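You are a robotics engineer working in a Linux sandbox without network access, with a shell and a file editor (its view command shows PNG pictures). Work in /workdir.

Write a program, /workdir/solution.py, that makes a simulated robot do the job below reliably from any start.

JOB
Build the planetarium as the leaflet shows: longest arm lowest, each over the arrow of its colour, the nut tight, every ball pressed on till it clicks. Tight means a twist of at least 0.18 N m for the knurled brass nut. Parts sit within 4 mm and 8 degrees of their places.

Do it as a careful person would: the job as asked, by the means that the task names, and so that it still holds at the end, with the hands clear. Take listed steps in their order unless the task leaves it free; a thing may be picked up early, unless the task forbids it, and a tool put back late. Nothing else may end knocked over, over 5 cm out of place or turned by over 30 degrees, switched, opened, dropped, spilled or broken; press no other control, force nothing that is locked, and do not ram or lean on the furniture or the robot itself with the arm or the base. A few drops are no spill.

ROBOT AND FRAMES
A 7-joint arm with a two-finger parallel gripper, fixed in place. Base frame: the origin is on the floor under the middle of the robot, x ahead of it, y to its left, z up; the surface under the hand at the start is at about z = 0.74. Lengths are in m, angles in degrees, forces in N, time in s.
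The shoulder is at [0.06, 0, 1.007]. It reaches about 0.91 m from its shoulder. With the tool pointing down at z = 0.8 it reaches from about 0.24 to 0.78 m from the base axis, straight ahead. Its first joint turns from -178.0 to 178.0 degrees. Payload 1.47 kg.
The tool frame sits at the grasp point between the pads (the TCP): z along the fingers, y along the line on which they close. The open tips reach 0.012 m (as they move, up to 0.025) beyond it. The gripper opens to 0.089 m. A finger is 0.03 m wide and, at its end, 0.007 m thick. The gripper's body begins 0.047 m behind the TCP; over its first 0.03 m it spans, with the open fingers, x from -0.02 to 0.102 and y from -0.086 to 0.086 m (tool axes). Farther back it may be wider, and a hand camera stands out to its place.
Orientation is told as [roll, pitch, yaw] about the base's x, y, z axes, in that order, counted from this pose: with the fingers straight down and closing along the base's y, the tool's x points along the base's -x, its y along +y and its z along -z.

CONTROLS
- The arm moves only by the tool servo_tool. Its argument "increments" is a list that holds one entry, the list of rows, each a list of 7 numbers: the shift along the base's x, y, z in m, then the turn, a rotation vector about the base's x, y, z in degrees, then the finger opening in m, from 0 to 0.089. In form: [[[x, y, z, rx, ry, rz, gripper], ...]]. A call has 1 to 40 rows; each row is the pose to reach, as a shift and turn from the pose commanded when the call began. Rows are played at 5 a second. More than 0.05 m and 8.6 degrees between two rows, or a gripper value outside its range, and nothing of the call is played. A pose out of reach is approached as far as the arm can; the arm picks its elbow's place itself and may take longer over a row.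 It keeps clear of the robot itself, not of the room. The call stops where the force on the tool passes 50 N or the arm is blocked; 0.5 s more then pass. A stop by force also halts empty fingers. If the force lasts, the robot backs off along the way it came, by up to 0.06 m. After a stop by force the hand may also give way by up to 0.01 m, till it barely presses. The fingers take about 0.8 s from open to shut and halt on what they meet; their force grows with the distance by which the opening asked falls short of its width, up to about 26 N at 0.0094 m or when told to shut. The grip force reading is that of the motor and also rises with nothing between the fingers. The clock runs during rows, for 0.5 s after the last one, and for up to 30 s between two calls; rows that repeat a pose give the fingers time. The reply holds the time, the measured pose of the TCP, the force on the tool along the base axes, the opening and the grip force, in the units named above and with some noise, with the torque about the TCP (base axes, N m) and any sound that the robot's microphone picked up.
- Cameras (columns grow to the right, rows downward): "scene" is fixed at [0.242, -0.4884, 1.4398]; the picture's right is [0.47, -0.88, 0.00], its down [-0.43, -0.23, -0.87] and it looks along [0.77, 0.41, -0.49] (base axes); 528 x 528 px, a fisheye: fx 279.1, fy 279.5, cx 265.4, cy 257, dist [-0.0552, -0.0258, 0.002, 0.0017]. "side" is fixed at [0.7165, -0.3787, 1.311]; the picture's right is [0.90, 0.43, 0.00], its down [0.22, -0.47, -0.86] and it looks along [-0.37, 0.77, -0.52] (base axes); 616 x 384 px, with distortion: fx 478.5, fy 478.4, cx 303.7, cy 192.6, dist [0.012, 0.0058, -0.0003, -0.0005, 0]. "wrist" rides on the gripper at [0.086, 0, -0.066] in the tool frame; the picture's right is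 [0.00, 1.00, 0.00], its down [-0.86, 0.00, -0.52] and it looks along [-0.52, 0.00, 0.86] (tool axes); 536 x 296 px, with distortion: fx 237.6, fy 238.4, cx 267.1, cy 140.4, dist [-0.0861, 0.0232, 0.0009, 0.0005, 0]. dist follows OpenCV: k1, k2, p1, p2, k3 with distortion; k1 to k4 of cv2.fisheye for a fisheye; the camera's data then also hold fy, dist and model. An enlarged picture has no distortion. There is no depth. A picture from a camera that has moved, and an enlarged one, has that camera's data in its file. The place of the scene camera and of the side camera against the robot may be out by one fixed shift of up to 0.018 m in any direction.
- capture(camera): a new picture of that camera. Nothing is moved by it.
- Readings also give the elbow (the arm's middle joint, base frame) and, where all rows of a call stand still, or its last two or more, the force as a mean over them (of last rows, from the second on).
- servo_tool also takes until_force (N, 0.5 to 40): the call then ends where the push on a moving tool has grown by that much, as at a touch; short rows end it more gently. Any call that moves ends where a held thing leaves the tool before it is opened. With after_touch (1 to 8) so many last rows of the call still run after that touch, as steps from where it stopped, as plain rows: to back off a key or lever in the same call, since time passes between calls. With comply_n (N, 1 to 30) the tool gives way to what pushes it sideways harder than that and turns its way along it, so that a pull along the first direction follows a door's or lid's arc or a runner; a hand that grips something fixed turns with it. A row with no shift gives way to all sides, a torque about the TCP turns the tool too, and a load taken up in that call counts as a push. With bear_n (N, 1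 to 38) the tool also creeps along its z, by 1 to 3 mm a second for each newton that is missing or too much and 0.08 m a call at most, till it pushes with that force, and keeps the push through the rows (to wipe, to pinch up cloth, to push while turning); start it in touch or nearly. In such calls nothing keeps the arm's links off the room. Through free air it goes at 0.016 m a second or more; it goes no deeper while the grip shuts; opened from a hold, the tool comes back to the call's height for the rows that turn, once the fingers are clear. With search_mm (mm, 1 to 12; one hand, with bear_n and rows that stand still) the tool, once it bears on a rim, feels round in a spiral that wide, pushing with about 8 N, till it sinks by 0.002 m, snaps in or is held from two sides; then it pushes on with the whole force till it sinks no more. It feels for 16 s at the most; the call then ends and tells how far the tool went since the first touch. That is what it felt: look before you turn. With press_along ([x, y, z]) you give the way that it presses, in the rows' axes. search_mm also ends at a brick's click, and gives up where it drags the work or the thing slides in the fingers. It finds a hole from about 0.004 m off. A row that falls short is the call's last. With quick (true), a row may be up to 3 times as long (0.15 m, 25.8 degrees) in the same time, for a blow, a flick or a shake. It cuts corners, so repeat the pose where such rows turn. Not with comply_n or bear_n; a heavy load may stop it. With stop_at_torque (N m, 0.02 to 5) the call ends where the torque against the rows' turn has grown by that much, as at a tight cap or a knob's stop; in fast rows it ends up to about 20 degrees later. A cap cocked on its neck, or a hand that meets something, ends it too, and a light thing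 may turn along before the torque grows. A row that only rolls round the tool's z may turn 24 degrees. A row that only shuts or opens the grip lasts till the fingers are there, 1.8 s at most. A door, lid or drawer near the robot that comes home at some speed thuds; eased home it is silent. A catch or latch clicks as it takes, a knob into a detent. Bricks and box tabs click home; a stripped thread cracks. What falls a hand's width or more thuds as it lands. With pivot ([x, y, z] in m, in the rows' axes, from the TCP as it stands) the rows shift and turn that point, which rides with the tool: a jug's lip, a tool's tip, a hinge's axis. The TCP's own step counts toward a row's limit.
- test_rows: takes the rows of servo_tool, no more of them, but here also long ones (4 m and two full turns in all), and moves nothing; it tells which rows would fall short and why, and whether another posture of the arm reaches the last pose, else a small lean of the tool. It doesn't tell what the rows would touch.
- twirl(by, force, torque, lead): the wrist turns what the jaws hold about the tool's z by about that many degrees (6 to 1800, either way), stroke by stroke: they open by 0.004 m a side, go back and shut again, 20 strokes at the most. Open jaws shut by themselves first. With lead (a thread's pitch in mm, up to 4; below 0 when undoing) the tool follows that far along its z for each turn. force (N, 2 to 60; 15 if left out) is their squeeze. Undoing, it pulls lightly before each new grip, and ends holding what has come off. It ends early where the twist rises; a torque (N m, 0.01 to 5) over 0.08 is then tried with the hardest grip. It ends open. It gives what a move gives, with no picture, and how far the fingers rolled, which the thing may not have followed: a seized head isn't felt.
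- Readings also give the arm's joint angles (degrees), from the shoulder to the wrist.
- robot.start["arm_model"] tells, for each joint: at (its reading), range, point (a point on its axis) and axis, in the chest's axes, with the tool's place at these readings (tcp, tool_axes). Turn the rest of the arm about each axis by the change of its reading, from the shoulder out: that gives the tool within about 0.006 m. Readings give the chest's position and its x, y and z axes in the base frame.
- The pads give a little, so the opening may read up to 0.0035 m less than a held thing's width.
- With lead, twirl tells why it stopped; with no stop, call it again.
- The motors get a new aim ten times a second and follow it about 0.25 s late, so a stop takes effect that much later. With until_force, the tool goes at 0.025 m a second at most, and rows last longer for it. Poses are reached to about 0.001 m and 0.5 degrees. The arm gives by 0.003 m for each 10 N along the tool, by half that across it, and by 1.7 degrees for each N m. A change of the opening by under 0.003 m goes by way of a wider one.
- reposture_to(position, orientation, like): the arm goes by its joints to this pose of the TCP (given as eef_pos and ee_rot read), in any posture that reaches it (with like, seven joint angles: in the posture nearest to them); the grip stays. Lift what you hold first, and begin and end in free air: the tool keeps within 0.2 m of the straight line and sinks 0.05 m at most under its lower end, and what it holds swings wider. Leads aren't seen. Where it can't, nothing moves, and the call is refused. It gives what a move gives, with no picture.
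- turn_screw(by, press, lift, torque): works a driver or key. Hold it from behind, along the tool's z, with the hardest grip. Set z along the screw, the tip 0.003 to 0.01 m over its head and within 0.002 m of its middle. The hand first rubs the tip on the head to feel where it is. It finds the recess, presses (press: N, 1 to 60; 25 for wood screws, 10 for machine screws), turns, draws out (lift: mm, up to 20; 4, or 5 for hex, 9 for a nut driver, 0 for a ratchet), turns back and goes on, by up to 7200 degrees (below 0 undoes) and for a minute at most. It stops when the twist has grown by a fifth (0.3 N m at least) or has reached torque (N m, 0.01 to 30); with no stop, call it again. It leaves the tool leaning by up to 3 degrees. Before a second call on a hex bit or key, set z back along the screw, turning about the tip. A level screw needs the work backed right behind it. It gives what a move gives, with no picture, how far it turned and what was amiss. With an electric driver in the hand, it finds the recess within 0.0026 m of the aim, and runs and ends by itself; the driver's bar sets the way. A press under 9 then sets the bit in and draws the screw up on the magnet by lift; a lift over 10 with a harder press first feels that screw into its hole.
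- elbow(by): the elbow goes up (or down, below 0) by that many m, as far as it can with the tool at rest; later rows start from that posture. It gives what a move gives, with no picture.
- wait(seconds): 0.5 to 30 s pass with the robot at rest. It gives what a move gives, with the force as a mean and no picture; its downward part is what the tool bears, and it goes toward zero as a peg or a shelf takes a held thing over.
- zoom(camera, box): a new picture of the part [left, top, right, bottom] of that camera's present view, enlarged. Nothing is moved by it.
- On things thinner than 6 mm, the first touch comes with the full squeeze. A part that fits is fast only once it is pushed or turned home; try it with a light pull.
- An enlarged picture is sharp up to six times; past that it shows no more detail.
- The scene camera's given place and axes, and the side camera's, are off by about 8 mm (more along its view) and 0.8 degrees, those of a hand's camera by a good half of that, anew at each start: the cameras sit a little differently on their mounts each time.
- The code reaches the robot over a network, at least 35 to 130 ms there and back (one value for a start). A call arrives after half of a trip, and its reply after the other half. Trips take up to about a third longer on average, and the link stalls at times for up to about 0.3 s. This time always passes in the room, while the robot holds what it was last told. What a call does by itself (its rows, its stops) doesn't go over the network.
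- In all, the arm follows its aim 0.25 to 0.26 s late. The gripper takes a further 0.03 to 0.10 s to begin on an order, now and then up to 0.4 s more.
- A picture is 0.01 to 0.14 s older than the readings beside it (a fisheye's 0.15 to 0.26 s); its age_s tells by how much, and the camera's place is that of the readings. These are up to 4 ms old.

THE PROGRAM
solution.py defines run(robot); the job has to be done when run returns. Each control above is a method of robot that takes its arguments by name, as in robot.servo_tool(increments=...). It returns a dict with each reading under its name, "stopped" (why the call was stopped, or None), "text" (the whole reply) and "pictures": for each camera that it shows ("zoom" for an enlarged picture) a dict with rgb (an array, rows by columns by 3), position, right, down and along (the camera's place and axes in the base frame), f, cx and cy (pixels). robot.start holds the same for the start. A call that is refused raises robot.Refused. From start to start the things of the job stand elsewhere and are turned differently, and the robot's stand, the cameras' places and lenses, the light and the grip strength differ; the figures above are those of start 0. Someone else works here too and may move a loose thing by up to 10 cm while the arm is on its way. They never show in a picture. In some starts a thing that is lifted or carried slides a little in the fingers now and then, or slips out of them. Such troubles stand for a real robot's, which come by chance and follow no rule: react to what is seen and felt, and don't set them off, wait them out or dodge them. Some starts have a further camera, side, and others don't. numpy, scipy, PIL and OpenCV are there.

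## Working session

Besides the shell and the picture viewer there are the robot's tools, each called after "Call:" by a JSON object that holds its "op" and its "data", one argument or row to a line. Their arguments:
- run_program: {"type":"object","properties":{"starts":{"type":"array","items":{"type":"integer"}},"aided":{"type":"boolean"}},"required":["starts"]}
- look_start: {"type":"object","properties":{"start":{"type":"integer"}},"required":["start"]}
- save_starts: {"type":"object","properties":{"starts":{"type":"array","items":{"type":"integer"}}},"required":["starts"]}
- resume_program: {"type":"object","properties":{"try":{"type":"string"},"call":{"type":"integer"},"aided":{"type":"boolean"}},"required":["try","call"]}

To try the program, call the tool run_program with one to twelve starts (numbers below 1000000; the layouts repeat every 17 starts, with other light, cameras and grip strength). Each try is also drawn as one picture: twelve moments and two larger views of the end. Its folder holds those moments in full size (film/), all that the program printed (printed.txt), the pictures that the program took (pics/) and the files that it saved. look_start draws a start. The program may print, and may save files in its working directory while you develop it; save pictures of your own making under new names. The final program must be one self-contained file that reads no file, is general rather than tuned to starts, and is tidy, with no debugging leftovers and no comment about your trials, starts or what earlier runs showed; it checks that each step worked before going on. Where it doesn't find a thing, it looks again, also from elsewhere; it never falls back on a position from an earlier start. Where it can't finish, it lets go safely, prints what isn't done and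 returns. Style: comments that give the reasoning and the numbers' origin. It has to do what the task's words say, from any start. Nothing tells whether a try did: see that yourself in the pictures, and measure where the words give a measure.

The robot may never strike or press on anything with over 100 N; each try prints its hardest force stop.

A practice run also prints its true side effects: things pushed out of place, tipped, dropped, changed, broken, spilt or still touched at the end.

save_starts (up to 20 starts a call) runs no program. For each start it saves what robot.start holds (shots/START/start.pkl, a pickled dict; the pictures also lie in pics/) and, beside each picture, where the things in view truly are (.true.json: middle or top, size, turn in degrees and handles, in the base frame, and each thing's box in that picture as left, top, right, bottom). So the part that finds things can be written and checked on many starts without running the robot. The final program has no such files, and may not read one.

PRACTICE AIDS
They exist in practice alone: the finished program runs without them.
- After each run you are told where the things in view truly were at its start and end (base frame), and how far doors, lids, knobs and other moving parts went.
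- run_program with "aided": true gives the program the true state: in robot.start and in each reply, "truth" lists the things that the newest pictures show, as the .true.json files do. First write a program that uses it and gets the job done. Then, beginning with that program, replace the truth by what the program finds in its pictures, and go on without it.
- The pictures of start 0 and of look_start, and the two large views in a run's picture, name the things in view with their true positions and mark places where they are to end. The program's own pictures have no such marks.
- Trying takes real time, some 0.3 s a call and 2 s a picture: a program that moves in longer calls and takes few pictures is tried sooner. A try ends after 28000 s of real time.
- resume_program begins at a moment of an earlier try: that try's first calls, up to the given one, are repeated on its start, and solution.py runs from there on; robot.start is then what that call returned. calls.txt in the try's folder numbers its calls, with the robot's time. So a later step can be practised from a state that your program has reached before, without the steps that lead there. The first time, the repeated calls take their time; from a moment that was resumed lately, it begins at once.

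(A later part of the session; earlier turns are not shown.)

```bash
cd /workdir && cat src/50_survey.py src/90_run.py dev/harness.py build.py dev/det.py dev/maps.py dev/truth.py dev/mont.py
```

```text
# ------------------------------------------------------------------ finding things

def spot_chart(view, table):
    """A rough pose of the chart in a view, or None: eight bright spots in a ring,
    whose colours come in the arrows' order."""
    scale, height = 3., table + CHART
    corner = view.on_plane(np.array([view.width / 2, view.height / 2]), height)[:2] - 600
    clear = view.depths() > 1e3
    rgb = view.plan(cv2.blur(view.rgb, (2, 2)), corner, (400, 400), scale, height)
    known = view.plan(clear.astype(np.float32), corner, (400, 400), scale, height)
    light = np.log(rgb.max(-1) + np.float32(10))
    offsets = grid(90, scale)
    ring = (np.abs(norm(offsets) - 66) < 7).astype(np.float32)
    ring /= ring.sum()
    wave = ring * np.exp(8j * np.radians(bearing(offsets)))
    wave -= ring * wave.sum()
    eightfold = cv2.filter2D(light, -1, wave.real) + 1j * cv2.filter2D(light, -1, wave.imag)
    score = (np.abs(eightfold) * (cv2.filter2D(known, -1, ring) > 0.75)).astype(np.float32)
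    wanted = np.array([ARROW_HUE[colour] for colour in ARROWS])
    for column, row in peaks(score, 15, 4):
        yaw = np.angle(eightfold[row, column], deg=True) / 8
        spots = (column, row) + 66 / scale * heading(yaw + 45 * np.arange(8))[:, :2]
        hues = tone(sample(rgb, spots))[:, :2]
        agreement = [np.corrcoef((np.roll(hues, -k, 0) - hues.mean(0)).ravel(),
                                 (wanted - wanted.mean(0)).ravel())[0, 1] for k in range(8)]
        if score[row, column] > 0.08 and max(agreement) > 0.9:
            return pose(rot((yaw + 45 * np.argmax(agreement)) * Z), (*(corner + scale * np.array([column, row])), table))
    return None


class Scene:
    """The robot and what it knows of the table."""

    def __init__(self, robot):
        self.hand = Hand(robot)
        self.camera = Camera(self.hand)
        self.room = Room(self.hand)
        self.chart = Chart()
        self.post = Post(self.chart)
        self.arms = {colour: Arm(colour) for colour in ARMS}
        self.balls = {colour: Ball(colour) for colour in RADIUS}
        self.nut, self.ring = Nut(), Ring()
        self.parts = [*self.arms.values(), self.nut, *self.balls.values(), self.ring]
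        self.room.things = {thing.name: thing for thing in [self.chart, self.post] + self.parts}

    def azimuth(self, point):
        return bearing(point - self.hand.chain.shoulder)

    def overhead(self, azimuth, out=520, height=420):
        """A pose high over the table with the camera turned sideways, so that the picture's
        width spans the arm's reach and its upper half, clear of the fingers, looks straight down."""
        spot = self.hand.chain.shoulder * (1, 1, 0) + out * heading(azimuth) + self.room.table * Z
        side = 90 if self.hand.joints[6] > 0 else -90
        return self.camera.viewpoint(spot, height, azimuth + side, 16, up=15)

    def find_chart(self):
        first = self.azimuth(self.hand.pose[:3, 3])
        for turn in (None, 0, 25, 50, 75, -25, -50, -75, 100, -100):
            if turn is None or self.room.travel(self.overhead(first + turn)):
                self.chart.pose = spot_chart(self.camera.take(), self.room.table)
                if self.chart.pose is not None:
                    return
        raise Trouble("the star chart was not found")

    def calibrate(self):
        """Measure how the camera really sits on the hand, along with the chart's pose.
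        The views differ in side, slant, distance and the chart's place in the picture,
        so that no error of the one can pass for an error of the other."""
        chart, camera = self.chart, self.camera
        stations = [(25, -25, 300, 6, -10), (40, -8, 400, 15, 25), (60, -28, 380, 3, 22),
                    (80, 25, 300, 14, -24), (90, -20, 300, 6, -20), (100, 40, 380, 14, 25),
                    (120, 8, 270, 10, 15), (145, 25, 380, 15, -25), (165, 42, 330, 14, 15)]
        middle, side, views = apply(chart.pose, CHART * Z), np.sign(self.hand.joints[6] + 1e-3), []
        for turn, lean, distance, up, right in stations:
            yaw = self.azimuth(middle) + side * turn
            if any(self.room.travel(camera.viewpoint(middle, distance, yaw, k * lean, up, side * right), rest=3)
                   for k in (1, 0.6)):
                views.append(camera.frame(apply(chart.pose, circle(85, CHART)), 15))
        rough = [spot_chart(view, self.room.table) for view in views]
        if sum(T is not None for T in rough) < 5:
            return False
        start = [T for T in rough if T is not None][-1]
        start[:3, 3] = np.median([T[:3, 3] for T in rough if T is not None], 0)
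        chart.pose = start
        for slack in (10, 3):
            T, mount = chart.pose, camera.mount
            x, share = match_edges(chart, views, lambda x, view: inverse(view.tool @ nudged(mount, x[6:])) @ nudged(T, x),
                                   (20, 20, 20, 0.01, 0.01, 5, 8, 8, 8, 2, 2, 2), slack, [self.post])
            chart.pose, camera.mount = nudged(T, x), nudged(mount, x[6:])
        self.room.table = chart.pose[2, 3]
        return share > 0.85

    def sweep(self, azimuths, **where):
        """Pictures of the table, two side by side from each station."""
        now = self.azimuth(self.hand.pose[:3, 3])
        views = []
        for azimuth in sorted(azimuths, reverse=bool(now > np.mean(azimuths))):
            if self.room.travel(self.overhead(azimuth, **where), OPEN):
                views += [self.camera.take(np.array(box) * np.tile(self.camera.size, 2))
                          for box in ((0, 0, 0.54, 0.54), (0.46, 0, 1, 0.54))]
        return views

    def balance(self, views):
        """Gains that bring the arrows to their listed hues."""
        spots = apply(self.chart.pose, [heading(45. * k) * 66 + circle(3, CHART, n=8) for k in range(8)])
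        seen = np.array([np.median(sample(view.rgb, view.pixels(spots)), 1) for view in views]) + 4
        wanted = np.array([(r, 100 - r - b, b) for r, b in map(ARROW_HUE.get, ARROWS)])
        ratios = np.log(wanted / seen).reshape(-1, 3)
        self.camera.balance = np.exp(np.median(ratios - ratios.mean(1, keepdims=True), 0))

    def map_fixtures(self, plan):
        """Enter the trays with their pegs, the leaflet and the cloths."""
        room, tones, views = self.room, plan.tones, plan.views
        wood = likeness(tones, WOOD, 1.2) > 0.4
        light = tones[..., 2] - np.median(tones[..., 2][wood & plan.known])
        slate = (likeness(tones, SLATE, 1.2) > 0.45) & (light > -10) & (light < 1) & (tones[..., 1] > 28.2)
        paper = (tones[..., 0] < 40.5) & (light > -1.5) & ~slate
        pegs = [(x, y) for x in (-102, -34, 34, 102) for y in (-70, 0, 70)]
        for tray in (Tray("peg tray", 230, pegs), Tray("plain tray", 270, [])):
            T, agreement = plan.rectangle(slate, wood, tray.half)
            log(tray.name, agreement)
            if agreement > 0.6:
                tray.pose, share = fit(tray, shifted(T, room.table * Z), views, (8, 8, 0.01, 0.01, 0.01, 3), 8)
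                log(tray.pose[:3, 3], bearing(tray.pose[:3, 0]), share)
                room.things[tray.name] = tray
                room.trays.append(tray)
                slate &= ~plan.region(apply(tray.pose, tray.marks[0]))
        leaflet = Leaflet()
        T, agreement = plan.rectangle(paper, wood & ~paper, np.array([212, 55]), open_side=True)
        log("leaflet", agreement)
        if agreement > 0.5:
            T = shifted(T, room.table * Z - 55 * T[:3, 1])
            leaflet.pose, share = fit(leaflet, T, views, (10, 10, 0.01, 0.01, 0.01, 3), 14, axes=T[:3, :3])
            log(leaflet.pose[:3, 3], bearing(leaflet.pose[:3, 0]), rotvec(T[:3, :3].T @ leaflet.pose[:3, :3]), share)
            room.things[leaflet.name] = leaflet
        # Any other large coloured patch is taken for a heap of cloth, up to 50 mm high.
        coloured = (norm(tones[..., :2] - WOOD) > 9.5) & (norm(tones[..., :2] - SLATE) > 7)
        for k, outline in enumerate(plan.patches(coloured, 14, 50, 8000)):
            depth = cv2.distanceTransform(plan.region(outline).astype(np.uint8), cv2.DIST_L2, 3)[::10, ::10] * plan.scale
            rows, columns = np.nonzero(depth > 8)
            radii = np.minimum(depth[rows, columns], 25)
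            middles = plan.places(10 * np.column_stack([columns, rows]), room.table) + radii[:, None] * Z
            room.things[f"cloth {k}"] = Cloth(f"cloth {k}", np.column_stack([middles, radii]))

    def lying(self, part, place, yaw=0.):
        """The pose of a part that rests at a place."""
        lift = part.radius + 1.5 if isinstance(part, Ball) else 10 * isinstance(part, Ring)
        return pose(rot(yaw * Z), (*place[:2], self.room.ground(place) + lift))

    def candidates(self, part, plan, allowed):
        """(merit, pose) for the places in a map where the part's edges can be fitted."""
        for place, inner in plan.discs(part, allowed, 7):
            yaw, beam = plan.beam(part, place) if isinstance(part, Arm) else (0, 1)
            views = plan.witnesses(place)[:2]
            if beam < 0.3 or not views:
                continue
            # What stands higher than the map's plane is drawn shifted in it.
            height = self.lying(part, place)[2, 3] + part.top[1]
            place = views[0].on_plane(views[0].pixels(np.array([*place[:2], plan.height])), height)
            T, share = fit(part, self.lying(part, place, yaw), views, (4, 4, 2.5, 0.3, 0.3, 4), 4)
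            log("   cand", part.name, T[:3, 3], share, beam, inner, likeness(inner, part.hue, 1.4))
            yield share * likeness(inner, part.hue, 1.4) ** 0.15, T

    def locate(self, parts, plan):
        """Give each of the parts its best place in the map, the surest first, no place twice."""
        places = plan.places(np.stack(np.meshgrid(*map(np.arange, plan.known.shape[::-1])), -1))
        allowed = (norm(places[..., :2] - self.chart.pose[:2, 3]) > 92) & (norm(places[..., :2]) > 170)
        for part in parts:
            part.pose, part.oriented = None, False
        found = [(merit, part, T) for part in parts for merit, T in self.candidates(part, plan, allowed)]
        for merit, part, T in sorted(found, key=lambda entry: -entry[0]):
            taken = self.room.spheres(skip=[tray.name for tray in self.room.trays])
            middle = apply(T, part.top[1] / 2 * Z)
            if part.pose is None and merit > 0.5 and (norm(taken[:, :3] - middle) - taken[:, 3]).min() > 0.6 * part.top[0]:
                part.pose = T
                log("found", part.name, T[:3, 3], bearing(T[:3, 0]), merit)


def run(robot):
    scene = Scene(robot)
    scene.find_chart()
    log(scene.chart.pose[:3, 3])
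    log(scene.calibrate(), scene.chart.pose[:3, 3], bearing(scene.chart.pose[:3, 0]), (scene.camera.mount - MOUNT)[:3, 3], rotvec(scene.camera.mount[:3, :3] @ MOUNT[:3, :3].T))
    scene.room.fog = 0
    scene.views = scene.sweep(scene.azimuth(scene.chart.pose[:3, 3]) + np.arange(-70, 71, 14))
    checkpoint(scene, "survey")

# ====================== dev harness (never in the final build)
import pickle as _pk, time as _time, os as _os, traceback as _tb, sys as _sys, io as _io
np.set_printoptions(precision=2, suppress=True, linewidth=200)
_DEV = dict(n=0, out=None, clock=0, t0=_time.time())
def log(*a):
    f = _DEV['out'] or _sys.stdout
    print('[%d %.0fs]' % (_DEV['n'], _DEV['clock']), *[round(float(x), 2) if isinstance(x, (float, np.floating)) else x for x in a], file=f, flush=True)
class _P(_pk.Pickler):
    def persistent_id(self, o):
        if isinstance(o, _Proxy): return ('robot',)
        if isinstance(o, type) and globals().get(o.__name__) is o and o.__module__ == _P.__module__: return ('cls', o.__name__)
    def reducer_override(self, o):
        if isinstance(o, Part) or (type(o).__module__ == _P.__module__ and not isinstance(o, type) and not callable(o)):
            return (_mk_new(), (type(o),), o.__dict__)
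        return NotImplemented
def _mk_new():
    import copyreg
    return copyreg._reconstructor if False else object.__new__
def load_state(path, robot=None):
    class U(_pk.Unpickler):
        def persistent_load(self, p): return robot if p[0] == 'robot' else globals()[p[1]]
    return U(open(path, 'rb')).load()
def checkpoint(job, name):
    if _DEV.get('replay'): return
    with open('state_%04d_%s.pkl' % (_DEV['n'], name.replace(' ', '_')), 'wb') as f: _P(f).dump(job)
class _Proxy:
    def __init__(s, robot):
        s._r = robot; s.start = robot.start; s.Refused = robot.Refused; s._f = open('log.pkl', 'wb'); s._w('start', {}, robot.start)
    def _w(s, name, k, d):
        if isinstance(d, dict) and 'pictures' in d:
            d = dict(d, pictures={c: dict(p, rgb=cv2.imencode('.png', p['rgb'], [cv2.IMWRITE_PNG_COMPRESSION, 1])[1]) for c, p in d['pictures'].items()})
        _pk.dump((_DEV['n'], name, k, d), s._f); s._f.flush()
    def __getattr__(s, name):
        if name.startswith('_'): raise AttributeError(name)
        def call(**k):
            try: d = getattr(s._r, name)(**k)
            except s.Refused as e:
                log('REFUSED', name, e); s._w(name, k, str(e)); raise
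            _DEV['n'] += 1; _DEV['clock'] = d.get('clock', _DEV['clock']); s._w(name, k, d)
            if 'eef_pos' in d:
                extra = [l for l in d['text'].split('\n') if l.split(':')[0] not in ('clock','eef_pos','ee_rot','force','mean force','ft_torque','finger_gap','grip_force','joint angles','elbow','chest position','chest axes',"joints allow a turn about the tool's z of")]
                if extra: log('  <%s>' % name, ' '.join(extra)[:330])
            return d
        return call
def read_log(path):
    f = open(path, 'rb')
    while True:
        try: n, name, k, d = _pk.load(f)
        except EOFError: return
        if isinstance(d, dict):
            for p in d.get('pictures', {}).values(): p['rgb'] = cv2.imdecode(p['rgb'], 1)
        yield n, name, k, d
class Replay(_Proxy):
    class Refused(Exception): pass
    class End(BaseException): pass
    def __init__(s, folder, after=0):
        s._it = read_log(folder + '/log.pkl'); n, _, _, s.start = next(s._it); _DEV['replay'] = True
        while n < after: n = next(s._it)[0]
        _DEV['n'] = n; s._peek = None
    def __getattr__(s, name):
        if name.startswith('_'): raise AttributeError(name)
        def call(**k):
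            while True:
                item = s._peek or next(s._it, None); s._peek = None
                if item is None: raise s.End()
                n, nm, _, d = item
                if nm == name: break
                if name == 'test_rows': s._peek = item; return dict(text='', stopped=None)
                if name != 'zoom' and nm == 'zoom': log('replay: no', name, 'here'); s._peek = item; return s._last
                log('replay: skipping', nm, 'for', name)
                if isinstance(d, dict) and 'eef_pos' in d: s._last = d
            _DEV['n'] = n
            if isinstance(d, str): raise s.Refused(d)
            if 'eef_pos' in d: s._last = d; _DEV['clock'] = d['clock']
            return d
        return call
_plain_run = run
def run(robot):
    _DEV['out'] = open('out.txt', 'w')
    if RESUME: _DEV['n'] = int(_os.path.basename(RESUME).split('_')[1])
    p = _Proxy(robot)
    try:
        if RESUME: resume(load_state(RESUME, p))
        else: _plain_run(p)
    except Exception:
        log(_tb.format_exc()); print(_tb.format_exc()[-700:])
    log('end; real', _time.time() - _DEV['t0'])
#!/usr/bin/env python3
"""build.py [final] [resume=state.pkl] [tail=file.py]"""
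import glob,sys,ast,re
opt=dict((a.split('=')+[1])[:2] for a in sys.argv[1:])
src=''.join(open(f).read() for f in sorted(glob.glob('/workdir/src/*.py')))
if 'final' in opt:
    lines=src.split('\n'); drop=set()
    for n in ast.walk(ast.parse(src)):
        if isinstance(n,ast.Expr) and isinstance(n.value,ast.Call) and getattr(n.value.func,'id','') in('log','checkpoint'):
            drop|=set(range(n.lineno-1,n.end_lineno))
    src='\n'.join(l for i,l in enumerate(lines) if i not in drop)
    src=re.sub(r'\n{4,}','\n\n\n',src).rstrip()+'\n'
else:
    r=glob.glob('/workdir/runs/'+opt['resume'])[0] if 'resume' in opt else None
    src+='\nRESUME=%r\n'%r+'def resume(job): job.finish()\n'
    if 'tail' in opt: src+=open(opt['tail']).read()
    src+=open('/workdir/dev/harness.py').read()
    open('/workdir/dev/sol.py','w').write(src)
    if r: print(r)
compile(src,'solution.py','exec')
if 'offline' not in opt: open('/workdir/solution.py','w').write(src)
from maps import *
from truth import truth
import sol,sys,time
for s in map(int,sys.argv[1:]):
    L=[]; sol.log=lambda *a:L.append(a)
    sc=scene_of(s); t=time.time(); sc.map_fixtures(map_of(sc)); t1=time.time()-t
    m=map_of(sc,[sc.room.things['leaflet']]); sc.locate(sc.parts,m); T=truth(s); im=rgb_of(m)
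    print(s,'%.1f %.1fs'%(t1,time.time()-t),'fixtures',[round(float(a[-1]),2) for a in L[:6]])
    merit={a[1]:a[-1] for a in L if a[0]=='found'}; out=[]
    for p in sc.parts:
        t=T.get(p.name.replace(' arm',' planet arm').replace('ring','flat planet ring'))
        alt=max([a[3]*a[-1]**.15 for a in L if a[0]=='   cand' and a[1]==p.name and (p.pose is None or norm(a[2]-p.pose[:3,3])>8)],default=0)
        if p.pose is None: out.append('\n   MISSING %s %s\n'%(p.name,[a[2:] for a in L if a[0]=='   cand' and a[1]==p.name])); continue
        c=apply(p.pose,((p.length-9)/2,10*(p.colour=='green'),0)) if isinstance(p,Arm) else p.pose[:3,3]
        e='%.0f'%norm(c[:2]-1000*np.array(t['centre'][:2])) if t else '?'
        out.append('%s%s e%s %.2f/%.2f'%(p.name[:3],p.name.partition(' ')[2][:1].upper(),e,merit[p.name],alt))
        u=m.pixels(p.pose[:3,3]).round().astype(int); cv2.circle(im,tuple(map(int,u)),int(p.top[0]/m.scale+3),(255,0,255),1)
    im=im[::-1].copy()
    for p in sc.parts:
        if p.pose is not None: u=m.pixels(p.pose[:3,3]).round().astype(int); cv2.putText(im,p.name[:6],(int(u[0])+12,int(len(im)-u[1])-8),0,.4,(0,255,255),1)
    cv2.imwrite(f'../v/det{s}.png',im); print('  ',' | '.join(out))
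from sol import *
import glob
def scene_of(s):
    sc=load_state(sorted(glob.glob(f'/workdir/runs/*_start{s}/state*survey*'))[-1])
    if not hasattr(sc.camera,'balance'):
        sc.camera.balance=np.ones(3)
        sc.balance([max(sc.views,key=lambda v:v.inside(v.pixels(apply(sc.chart.pose,circle(75,18)))).mean())])
    sc.arms={c:Arm(c) for c in ARMS}; sc.balls={c:Ball(c) for c in RADIUS}
    sc.parts = [*sc.arms.values(), sc.nut, *sc.balls.values(), sc.ring]
    sc.room.things = {thing.name: thing for thing in [sc.chart, sc.post] + sc.parts}
    return sc
def map_of(sc,hiding=()):
    pts=np.vstack([sc.hand.chain.shoulder+r*heading(sc.azimuth(sc.chart.pose[:3,3])+np.arange(-80,81,5.)) for r in (150,950)])
    return Map(sc.views,sc.room.table+11,pts.min(0),pts.max(0),hiding)
def rgb_of(m):
    t=m.tones; tot=np.exp(t[...,2]/8)/100
    return np.clip(np.dstack([t[...,1]*tot,(100-t[...,0]-t[...,1])*tot,t[...,0]*tot]),0,255).astype(np.uint8)
import json,numpy as np
def truth(s):
    out={}
    for c in ('scene','side','wrist'):
        try:
            for t in json.load(open(f'/workdir/shots/{s%17}/pics/000_{c}.true.json'))['things']: out[t['name']]=t
        except FileNotFoundError: pass
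    return out
import sys,cv2,glob,numpy as np
def mont(ims,cols,out,scale=1):
    H=max(i.shape[0] for i in ims); W=max(i.shape[1] for i in ims)
    ims=[cv2.copyMakeBorder(i,0,H-i.shape[0],0,W-i.shape[1],cv2.BORDER_CONSTANT) for i in ims]
    while len(ims)%cols: ims.append(np.zeros_like(ims[0]))
    m=np.vstack([np.hstack(ims[i:i+cols]) for i in range(0,len(ims),cols)])
    if scale!=1: m=cv2.resize(m,None,fx=scale,fy=scale,interpolation=cv2.INTER_AREA if scale<1 else cv2.INTER_CUBIC)
    cv2.imwrite(out,m)
if __name__=='__main__':
    run=sorted(glob.glob(f'/workdir/runs/{sys.argv[1]}*'))[-1]; cols=int(sys.argv[2]); ims=[]
    fs=sorted(glob.glob(run+'/pics/*.png'),key=lambda f:int(f.split('/')[-1].split('_')[0])); gain=1; scale=1
    for a in sys.argv[3:]:
        if a[0]=='g': gain=float(a[1:]); continue
        if a[0]=='s': scale=float(a[1:]); continue
        lo,hi=(a.split('-')*2)[:2]
        for f in fs:
            n=int(f.split('/')[-1].split('_')[0])
            if int(lo)<=n<=int(hi):
                im=cv2.imread(f)
                if gain!=1: im=(255*(im/255.)**(1/gain)).astype(np.uint8)
                cv2.putText(im,str(n),(3,14),0,.5,(0,255,255),1); ims.append(im)
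    mont(ims,cols,'/workdir/v/a.png',scale)
```

```bash
cd /workdir/dev && sed -i "s/a\[0\]=='found'/isinstance(a[0],str) and a[0]=='found'/; s/a\[0\]=='   cand'/isinstance(a[0],str) and a[0]=='   cand'/g" det.py && cd .. && python3 build.py offline && cd dev && time python3 det.py 17 18 19; ls ../runs; nproc; free -m
```

```text
17 5.6 26.5s fixtures [0.87, 0.79, 0.89, 0.77, 0.78, 0.41]
   bluA e0 0.99/0.50 | teaA e1 0.70/0.18 | yelA e0 0.90/0.00 | 
   MISSING orange arm []
 | redA e1 0.96/0.34 | greA e1 0.95/0.28 | 
   MISSING white arm [(array([-367.57,  395.51,  740.27]), np.float64(0.075), np.float32(0.61307627), array([38.43, 27.16, 33.52], dtype=float32), np.float32(0.9969789)), (array([ 788.9 , -346.5 ,  740.16]), np.float64(0.0967741935483871), np.float32(0.7418553), array([38.65, 27.45, 34.71], dtype=float32), np.float32(0.9844317)), (array([-178.26,  126.45,  740.15]), np.float64(0.0), np.float32(0.6192614), array([38.27, 27.46, 36.95], dtype=float32), np.float32(0.997901)), (array([ 526.38, -273.92,  740.11]), np.float64(0.037037037037037035), np.float32(0.61999875), array([38.14, 27.64, 35.83], dtype=float32), np.float32(0.9884497)), (array([ 547.21, -278.12,  739.93]), np.float64(0.16326530612244897), np.float32(0.6874483), array([38.13, 27.62, 35.81], dtype=float32), np.float32(0.98900133)), (array([ 499.98, -265.66,  740.01]), np.float64(0.13636363636363635), np.float32(0.7268818), array([38.22, 27.54, 35.48], dtype=float32), np.float32(0.99472594)), (array([ 351.9 , -226.57,  740.15]), np.float64(0.0), np.float32(0.6939486), array([38.19, 27.53, 35.02], dtype=float32), np.float32(0.9946055))]
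 | 
   MISSING brown arm [(array([559.93,  95.46, 745.75]), np.float64(0.16546762589928057), np.float32(0.40582618), array([49.36, 17.34, 42.86], dtype=float32), np.float32(0.98355174)), (array([547.46, 107.77, 745.83]), np.float64(0.16161616161616163), np.float32(0.41519567), array([49.19, 17.05, 43.56], dtype=float32), np.float32(0.96238154)), (array([542.12, 107.06, 746.02]), np.float64(0.2079207920792079), np.float32(0.32848573), array([49.51, 16.77, 44.01], dtype=float32), np.float32(0.96297276)), (array([526.55,  65.33, 745.84]), np.float64(0.23134328358208955), np.float32(0.44396418), array([48.97, 17.37, 44.1 ], dtype=float32), np.float32(0.9649216)), (array([565.  ,  87.91, 745.67]), np.float64(0.3088235294117647), np.float32(0.45810708), array([49.88, 16.73, 42.07], dtype=float32), np.float32(0.97636545)), (array([539.39,  60.9 , 746.13]), np.float64(0.2962962962962963), np.float32(0.48676568), array([49.18, 17.48, 43.16], dtype=float32), np.float32(0.980338)), (array([520.21,  95.03, 745.71]), np.float64(0.26618705035971224), np.float32(0.34857276), array([48.64, 17.29, 44.7 ], dtype=float32), np.float32(0.937745))]
 | nut e? 1.00/0.42 | 
   MISSING sun [(array([528.94,  83.06, 771.69]), np.float64(0.08620689655172414), 1, array([54.93, 10.14, 45.64], dtype=float32), np.float32(0.95772517)), (array([548.86,  79.23, 771.58]), np.float64(0.41379310344827586), 1, array([55.42, 10.08, 44.13], dtype=float32), np.float32(0.9793912)), (array([733.58, 266.63, 766.33]), np.float64(0.16494845360824742), 1, array([50.43, 12.64, 45.62], dtype=float32), np.float32(0.63797265)), (array([662.73, 311.41, 765.64]), np.float64(0.15789473684210525), 1, array([49.34, 15.64, 44.34], dtype=float32), np.float32(0.54654)), (array([ 789.03, -208.54,  765.71]), np.float64(0.15254237288135594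), 1, array([52.26, 15.96, 42.31], dtype=float32), np.float32(0.65757)), (array([-14.67, 745.56, 765.39]), np.float64(0.15517241379310345), 1, array([54.74, 17.29, 44.71], dtype=float32), np.float32(0.44410193)), (array([ -1.44, 726.46, 765.58]), np.float64(0.21052631578947367), 1, array([55.1 , 17.17, 43.93], dtype=float32), np.float32(0.43782526))]
 | 
   MISSING orange planet [(array([554.96, 104.29, 766.64]), np.float64(0.13924050632911392), 1, array([47.63, 18.92, 43.08], dtype=float32), np.float32(0.9995579)), (array([546.84, 108.11, 766.59]), np.float64(0.14084507042253522), 1, array([47.7 , 18.78, 43.65], dtype=float32), np.float32(0.99849)), (array([521.18, 101.01, 766.91]), np.float64(0.19480519480519481), 1, array([47.39, 18.94, 44.49], dtype=float32), np.float32(0.99919695)), (array([520.93,  67.78, 766.54]), np.float64(0.1111111111111111), 1, array([47.62, 18.6 , 44.25], dtype=float32), np.float32(0.99527556)), (array([535.34, 107.83, 766.56]), np.float64(0.14102564102564102), 1, array([47.46, 18.78, 44.21], dtype=float32), np.float32(0.99775124)), (array([515.01,  92.29, 766.49]), np.float64(0.20652173913043478), 1, array([47.22, 18.99, 44.5 ], dtype=float32), np.float32(0.99715745)), (array([516.01,  81.06, 766.52]), np.float64(0.13043478260869565), 1, array([47.07, 19.14, 44.37], dtype=float32), np.float32(0.9950114))]
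 | yelP e0 0.95/0.46 | teaP e0 1.00/0.81 | bluP e1 1.00/0.76 | greP e1 0.92/0.46 | whiP e? 0.52/0.38 | redP e1 0.88/0.66 | 
   MISSING brown planet [(array([525.28, 108.75, 755.5 ]), np.float64(0.23529411764705882), 1, array([49.85, 17.88, 44.02], dtype=float32), np.float32(0.97537243)), (array([554.42, 104.03, 755.68]), np.float64(0.3055555555555556), 1, array([50.  , 17.19, 42.61], dtype=float32), np.float32(0.9607817)), (array([567.7 ,  84.01, 755.72]), np.float64(0.3783783783783784), 1, array([49.78, 17.7 , 39.82], dtype=float32), np.float32(0.9683352)), (array([558.06,  97.01, 755.57]), np.float64(0.2631578947368421), 1, array([50.  , 16.81, 42.01], dtype=float32), np.float32(0.93606853)), (array([535.54, 112.34, 755.4 ]), np.float64(0.14705882352941177), 1, array([49.85, 16.91, 43.86], dtype=float32), np.float32(0.9334077)), (array([515.65,  85.55, 755.82]), np.float64(0.2631578947368421), 1, array([50.51, 16.38, 44.23], dtype=float32), np.float32(0.9354501)), (array([562.13,  72.55, 755.6 ]), np.float64(0.40540540540540543), 1, array([49.84, 17.34, 40.41], dtype=float32), np.float32(0.95858085))]
 | moo e? 0.99/0.75 | rin e1 1.00/0.16
18 5.5 24.0s fixtures [0.88, 0.84, 0.88, 0.73, 0.78, 0.47]
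   bluA e1 0.91/0.62 | teaA e1 0.79/0.50 | yelA e1 0.99/0.00 | oraA e1 0.93/0.55 | redA e1 0.98/0.62 | greA e0 0.97/0.29 | 
   MISSING white arm [(array([645.47, 813.75, 740.64]), np.float64(0.25), np.float32(0.3640401), array([38.61, 27.54, 36.93], dtype=float32), np.float32(0.9844667)), (array([-277.33,  560.39,  740.26]), np.float64(0.0), np.float32(0.7311908), array([38.21, 27.63, 36.02], dtype=float32), np.float32(0.9904953)), (array([-267.86,  536.44,  740.19]), np.float64(0.0), np.float32(0.745981), array([38.39, 27.38, 36.28], dtype=float32), np.float32(0.99838215)), (array([503.92, 625.11, 739.78]), np.float64(0.28888888888888886), np.float32(0.7891823), array([38.76, 27.3 , 37.43], dtype=float32), np.float32(0.97703266)), (array([ 552.04, -451.22,  740.18]), np.float64(0.0), np.float32(0.67635614), array([38.09, 27.33, 37.2 ], dtype=float32), np.float32(0.99534494)), (array([ 505.87, -423.67,  740.1 ]), np.float64(0.03125), np.float32(0.66864127), array([38.17, 27.26, 37.07], dtype=float32), np.float32(0.9979468)), (array([ 559.42, -455.96,  740.22]), np.float64(0.0), np.float32(0.68359226), array([38.05, 27.4 , 37.02], dtype=float32), np.float32(0.99268985))]
 | 
   MISSING brown arm [(array([471.31, 100.36, 740.77]), np.float64(0.3125), np.float32(0.4741118), array([49.18, 16.54, 43.7 ], dtype=float32), np.float32(0.9248111)), (array([481.71, 110.93, 739.88]), np.float64(0.35294117647058826), np.float32(0.48018074), array([48.83, 16.55, 42.56], dtype=float32), np.float32(0.8965808)), (array([ 925.75, -278.11,  740.01]), np.float64(0.3918918918918919), np.float32(0.749021), array([49.68, 18.84, 39.95], dtype=float32), np.float32(0.9530388)), (array([1002.6 , -417.77,  740.16]), np.float64(0.038461538461538464), np.float32(0.79823565), array([50.  , 18.08, 38.45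], dtype=float32), np.float32(0.9889576)), (array([488.2 , 118.82, 740.86]), np.float64(0.34108527131782945), np.float32(0.54287), array([48.86, 16.47, 43.2 ], dtype=float32), np.float32(0.89223325)), (array([460.62,  94.14, 740.08]), np.float64(0.25), np.float32(0.58061624), array([48.74, 16.71, 45.92], dtype=float32), np.float32(0.90314597)), (array([ 953.38, -250.06,  740.22]), np.float64(0.30864197530864196), np.float32(0.66535085), array([49.76, 18.46, 40.57], dtype=float32), np.float32(0.97596776))]
 | nut e? 1.00/0.50 | 
   MISSING sun [(array([468.25, 108.75, 765.23]), np.float64(0.21100917431192662), 1, array([54.49, 10.49, 45.82], dtype=float32), np.float32(0.9431224)), (array([461.22, 130.62, 765.94]), np.float64(0.10714285714285714), 1, array([54.44, 10.32, 46.77], dtype=float32), np.float32(0.9337305)), (array([479.19, 515.38, 765.25]), np.float64(0.2037037037037037), 1, array([52.14, 15.67, 45.74], dtype=float32), np.float32(0.68064076)), (array([742.64, 294.2 , 766.02]), np.float64(0.10714285714285714), 1, array([49.21, 15.47, 44.51], dtype=float32), np.float32(0.5404479)), (array([ 897.34, -306.77,  766.33]), np.float64(0.29508196721311475), 1, array([51.88, 16.29, 41.82], dtype=float32), np.float32(0.62538743)), (array([135.43, 753.35, 765.49]), np.float64(0.18032786885245902), 1, array([55.02, 17.2 , 44.84], dtype=float32), np.float32(0.43972114)), (array([127.05, 737.16, 766.02]), np.float64(0.24096385542168675), 1, array([54.58, 17.39, 44.54], dtype=float32), np.float32(0.44117948))]
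 | 
   MISSING orange planet [(array([483.68, 104.86, 760.47]), np.float64(0.16666666666666666), 1, array([47.67, 18.26, 42.79], dtype=float32), np.float32(0.98340565)), (array([ 992.  , -414.15,  760.87]), np.float64(0.0), 1, array([47.63, 20.24, 36.26], dtype=float32), np.float32(0.93774235)), (array([761.32, 299.56, 761.44]), np.float64(0.22727272727272727), 1, array([46.74, 18.31, 40.84], dtype=float32), np.float32(0.9430766)), (array([470.5 , 146.29, 760.96]), np.float64(0.11494252873563218), 1, array([47.72, 17.74, 46.28], dtype=float32), np.float32(0.95077413)), (array([440.49, 127.42, 760.72]), np.float64(0.14772727272727273), 1, array([48.2 , 17.01, 47.44], dtype=float32), np.float32(0.8944624)), (array([ 905.22, -287.02,  760.76]), np.float64(0.1875), 1, array([48.54, 19.68, 39.44], dtype=float32), np.float32(0.92049897)), (array([437.7 , 111.86, 760.64]), np.float64(0.19767441860465115), 1, array([47.69, 17.51, 47.5 ], dtype=float32), np.float32(0.92927074))]
 | yelP e1 0.61/0.37 | teaP e1 1.00/0.81 | bluP e0 1.00/0.43 | greP e1 0.82/0.40 | 
   MISSING white planet [(array([642.59, 813.87, 751.9 ]), np.float64(0.06666666666666667), 1, array([40.62, 25.41, 38.63], dtype=float32), np.float32(0.9715161)), (array([-272.58,  548.4 ,  752.22]), np.float64(0.0), 1, array([39.53, 25.98, 38.47], dtype=float32), np.float32(0.9762205)), (array([587.22, 919.47, 752.22]), 0.0, 1, array([40.95, 24.99, 34.5 ], dtype=float32), np.float32(0.9337444)), (array([552.3 , 679.45, 751.98]), np.float64(0.15384615384615385), 1, array([40.23, 25.88, 39.91], dtype=float32), np.float32(0.982271)), (array([499.63, 621.86, 752.11]), np.float64(0.24), 1, array([40.5 , 25.54, 41.53], dtype=float32), np.float32(0.9801036)), (array([661.89, 433.38, 752.79]), np.float64(0.2564102564102564), 1,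 array([41.  , 25.1 , 37.36], dtype=float32), np.float32(0.9292216)), (array([ 934.31, -484.65,  752.27]), np.float64(0.07692307692307693), 1, array([39.86, 25.86, 36.33], dtype=float32), np.float32(0.9916522))]
 | redP e0 1.00/0.53 | broP e? 0.99/0.52 | moo e? 0.68/0.44 | rin e0 1.00/0.28
19 4.7 21.2s fixtures [0.85, 0.8, 0.93, 0.93, 0.79, 0.83]
   bluA e1 0.93/0.00 | teaA e0 0.89/0.09 | yelA e1 0.90/0.00 | 
   MISSING orange arm []
 | redA e1 0.98/0.49 | greA e1 0.99/0.25 | 
   MISSING white arm [(array([ 798.68, -684.22,  740.21]), np.float64(0.06976744186046512), np.float32(0.36633465), array([38.69, 27.04, 33.21], dtype=float32), np.float32(0.9798918)), (array([755.94, 783.93, 740.35]), np.float64(0.0), np.float32(0.46263218), array([38.31, 27.92, 35.14], dtype=float32), np.float32(0.96883243)), (array([833.75, 613.35, 740.35]), np.float64(0.0), np.float32(0.6637105), array([38.71, 27.56, 35.48], dtype=float32), np.float32(0.9756563)), (array([ 140.41, -630.62,  740.35]), np.float64(0.0), np.float32(0.6387152), array([38.05, 27.76, 35.44], dtype=float32), np.float32(0.97793573)), (array([ 142.98, -639.5 ,  740.36]), np.float64(0.025), np.float32(0.64597636), array([38.04, 27.8 , 35.34], dtype=float32), np.float32(0.97442967)), (array([116.56, 542.52, 740.37]), np.float64(0.04081632653061224), np.float32(0.6819919), array([38.26, 27.28, 32.74], dtype=float32), np.float32(0.99979913)), (array([ 113.41, -552.83,  740.36]), np.float64(0.0), np.float32(0.6731035), array([37.97, 27.8 , 35.6 ], dtype=float32), np.float32(0.96998525))]
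 | 
   MISSING brown arm [(array([ 694.74, -297.49,  746.61]), np.float64(0.2647058823529412), np.float32(0.5802303), array([49.59, 17.43, 43.39], dtype=float32), np.float32(0.9940339)), (array([ 692.57, -276.89,  746.41]), np.float64(0.14788732394366197), np.float32(0.52800345), array([50.64, 17.06, 43.12], dtype=float32), np.float32(0.99171275)), (array([ 691.47, -288.29,  746.6 ]), np.float64(0.2867647058823529), np.float32(0.3872926), array([50.83, 17.42, 42.42], dtype=float32), np.float32(0.9825586)), (array([ 702.68, -268.13,  747.28]), np.float64(0.2702702702702703), np.float32(0.5193156), array([50.14, 17.18, 43.83], dtype=float32), np.float32(0.99757135)), (array([ 709.67, -263.2 ,  747.18]), np.float64(0.176056338028169), np.float32(0.5644349), array([49.54, 17.12, 44.45], dtype=float32), np.float32(0.98308045)), (array([ 527.97, -929.89,  740.35]), np.float64(0.0), np.float32(0.71195877), array([49.14, 19.38, 36.06], dtype=float32), np.float32(0.92045426)), (array([ 716.9 , -308.92,  739.73]), np.float64(0.3103448275862069), np.float32(0.43057406), array([49.94, 16.25, 44.67], dtype=float32), np.float32(0.9458316))]
 | nut e? 1.00/0.44 | 
   MISSING sun [(array([ 695.18, -278.89,  771.95]), np.float64(0.24271844660194175), 1, array([56.12,  9.97, 45.02], dtype=float32), np.float32(0.99683285)), (array([ 459.29, -429.01,  764.77]), np.float64(0.2803738317757009), 1, array([53.51, 14.56, 43.74], dtype=float32), np.float32(0.7829086)), (array([ 746.05, -382.55,  765.79]), np.float64(0.016666666666666666), 1, array([50.32, 14.69, 43.74], dtype=float32), np.float32(0.6410175)), (array([ 516.16, -193.86,  771.96]), np.float64(0.18584070796460178), 1, array([48.05, 15.77, 44.58], dtype=float32), np.float32(0.44384474)), (array([ 562.56, -829.41,  765.86]), np.float64(0.0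), 1, array([51.93, 16.96, 39.51], dtype=float32), np.float32(0.565963)), (array([ 662.05, -799.17,  764.46]), np.float64(0.2), 1, array([51.98, 16.83, 39.13], dtype=float32), np.float32(0.5778371)), (array([ 617.54, -813.43,  765.84]), np.float64(0.0), 1, array([52.11, 16.84, 39.07], dtype=float32), np.float32(0.5766793))]
 | 
   MISSING orange planet [(array([ 692.45, -303.4 ,  767.56]), np.float64(0.30158730158730157), 1, array([47.91, 18.99, 43.71], dtype=float32), np.float32(0.9943172)), (array([ 688.35, -266.32,  766.15]), np.float64(0.18478260869565216), 1, array([48.14, 19.7 , 43.4 ], dtype=float32), np.float32(0.95099276)), (array([ 682.35, -278.77,  766.65]), np.float64(0.25609756097560976), 1, array([48.32, 19.69, 42.67], dtype=float32), np.float32(0.93852603)), (array([ 583.  , -837.25,  760.83]), np.float64(0.0), 1, array([48.21, 20.21, 34.91], dtype=float32), np.float32(0.9001228)), (array([ 664.38, -814.72,  760.91]), np.float64(0.04), 1, array([48.03, 20.37, 34.27], dtype=float32), np.float32(0.89762336)), (array([ 521.73, -916.32,  760.85]), np.float64(0.0), 1, array([47.95, 20.43, 35.01], dtype=float32), np.float32(0.8965319)), (array([ 632.05, -824.05,  761.01]), np.float64(0.0), 1, array([47.96, 20.49, 34.07], dtype=float32), np.float32(0.88978785))]
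 | yelP e0 0.81/0.41 | teaP e1 0.96/0.23 | bluP e0 1.00/0.45 | greP e0 0.98/0.44 | 
   MISSING white planet [(array([ 802.63, -682.55,  752.42]), np.float64(0.07142857142857142), 1, array([40.12, 25.46, 35.82], dtype=float32), np.float32(0.9989545)), (array([931.2 , 602.63, 752.35]), 0.0, 1, array([40.24, 25.83, 34.6 ], dtype=float32), np.float32(0.98503315)), (array([836.65, 607.36, 752.32]), np.float64(0.0), 1, array([40.27, 25.95, 37.58], dtype=float32), np.float32(0.97598803)), (array([ 748.2 , -802.56,  752.35]), 0.0, 1, array([40.86, 25.57, 31.99], dtype=float32), np.float32(0.9412305)), (array([ 871.55, -552.21,  752.46]), np.float64(0.2608695652173913), 1, array([39.45, 25.15, 40.22], dtype=float32), np.float32(0.96130884)), (array([ 790.2 , -682.08,  752.57]), np.float64(0.2631578947368421), 1, array([39.7 , 24.71, 42.53], dtype=float32), np.float32(0.94159794)), (array([116.31, 541.84, 752.37]), np.float64(0.17647058823529413), 1, array([39.19, 26.13, 34.55], dtype=float32), np.float32(0.9429604))]
 | redP e1 1.00/0.45 | 
   MISSING brown planet [(array([ 690.64, -284.93,  755.83]), np.float64(0.3684210526315789), 1, array([50.57, 17.62, 41.02], dtype=float32), np.float32(0.99643)), (array([ 691.89, -297.13,  756.01]), np.float64(0.25806451612903225), 1, array([51.21, 17.44, 41.71], dtype=float32), np.float32(0.99916273)), (array([ 701.96, -266.15,  756.26]), np.float64(0.18421052631578946), 1, array([51.7 , 17.03, 42.62], dtype=float32), np.float32(0.99076414)), (array([ 693.63, -275.55,  756.54]), np.float64(0.42105263157894735), 1, array([52.14, 16.84, 41.73], dtype=float32), np.float32(0.97676617)), (array([ 534.32, -938.61,  749.85]), np.float64(0.0), 1, array([50.69, 17.99, 36.37], dtype=float32), np.float32(0.994516)), (array([ 588.06, -849.91,  749.81]),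 np.float64(0.0), 1, array([50.75, 17.95, 36.67], dtype=float32), np.float32(0.9952722)), (array([ 604.7 , -845.47,  749.85]), np.float64(0.0), 1, array([50.95, 17.77, 36.57], dtype=float32), np.float32(0.9979325))]
 | moo e? 0.86/0.62 | rin e0 1.00/0.19
002_start1
003_start16
004_start8
005_start8
006_start8
007_start8
008_start8
009_start10
010_start25
010_start30
011_start42
011_start47
012_start17
012_start18
012_start19
012_start20
012_start21
012_start22
012_start23
012_start24
012_start26
2
               total        used        free      shared  buff/cache   available
Mem:            3987         321        3638          13         246        3666
Swap:              0           0           0
real	1m13.164s
user	1m13.509s
sys	0m1.223s
```

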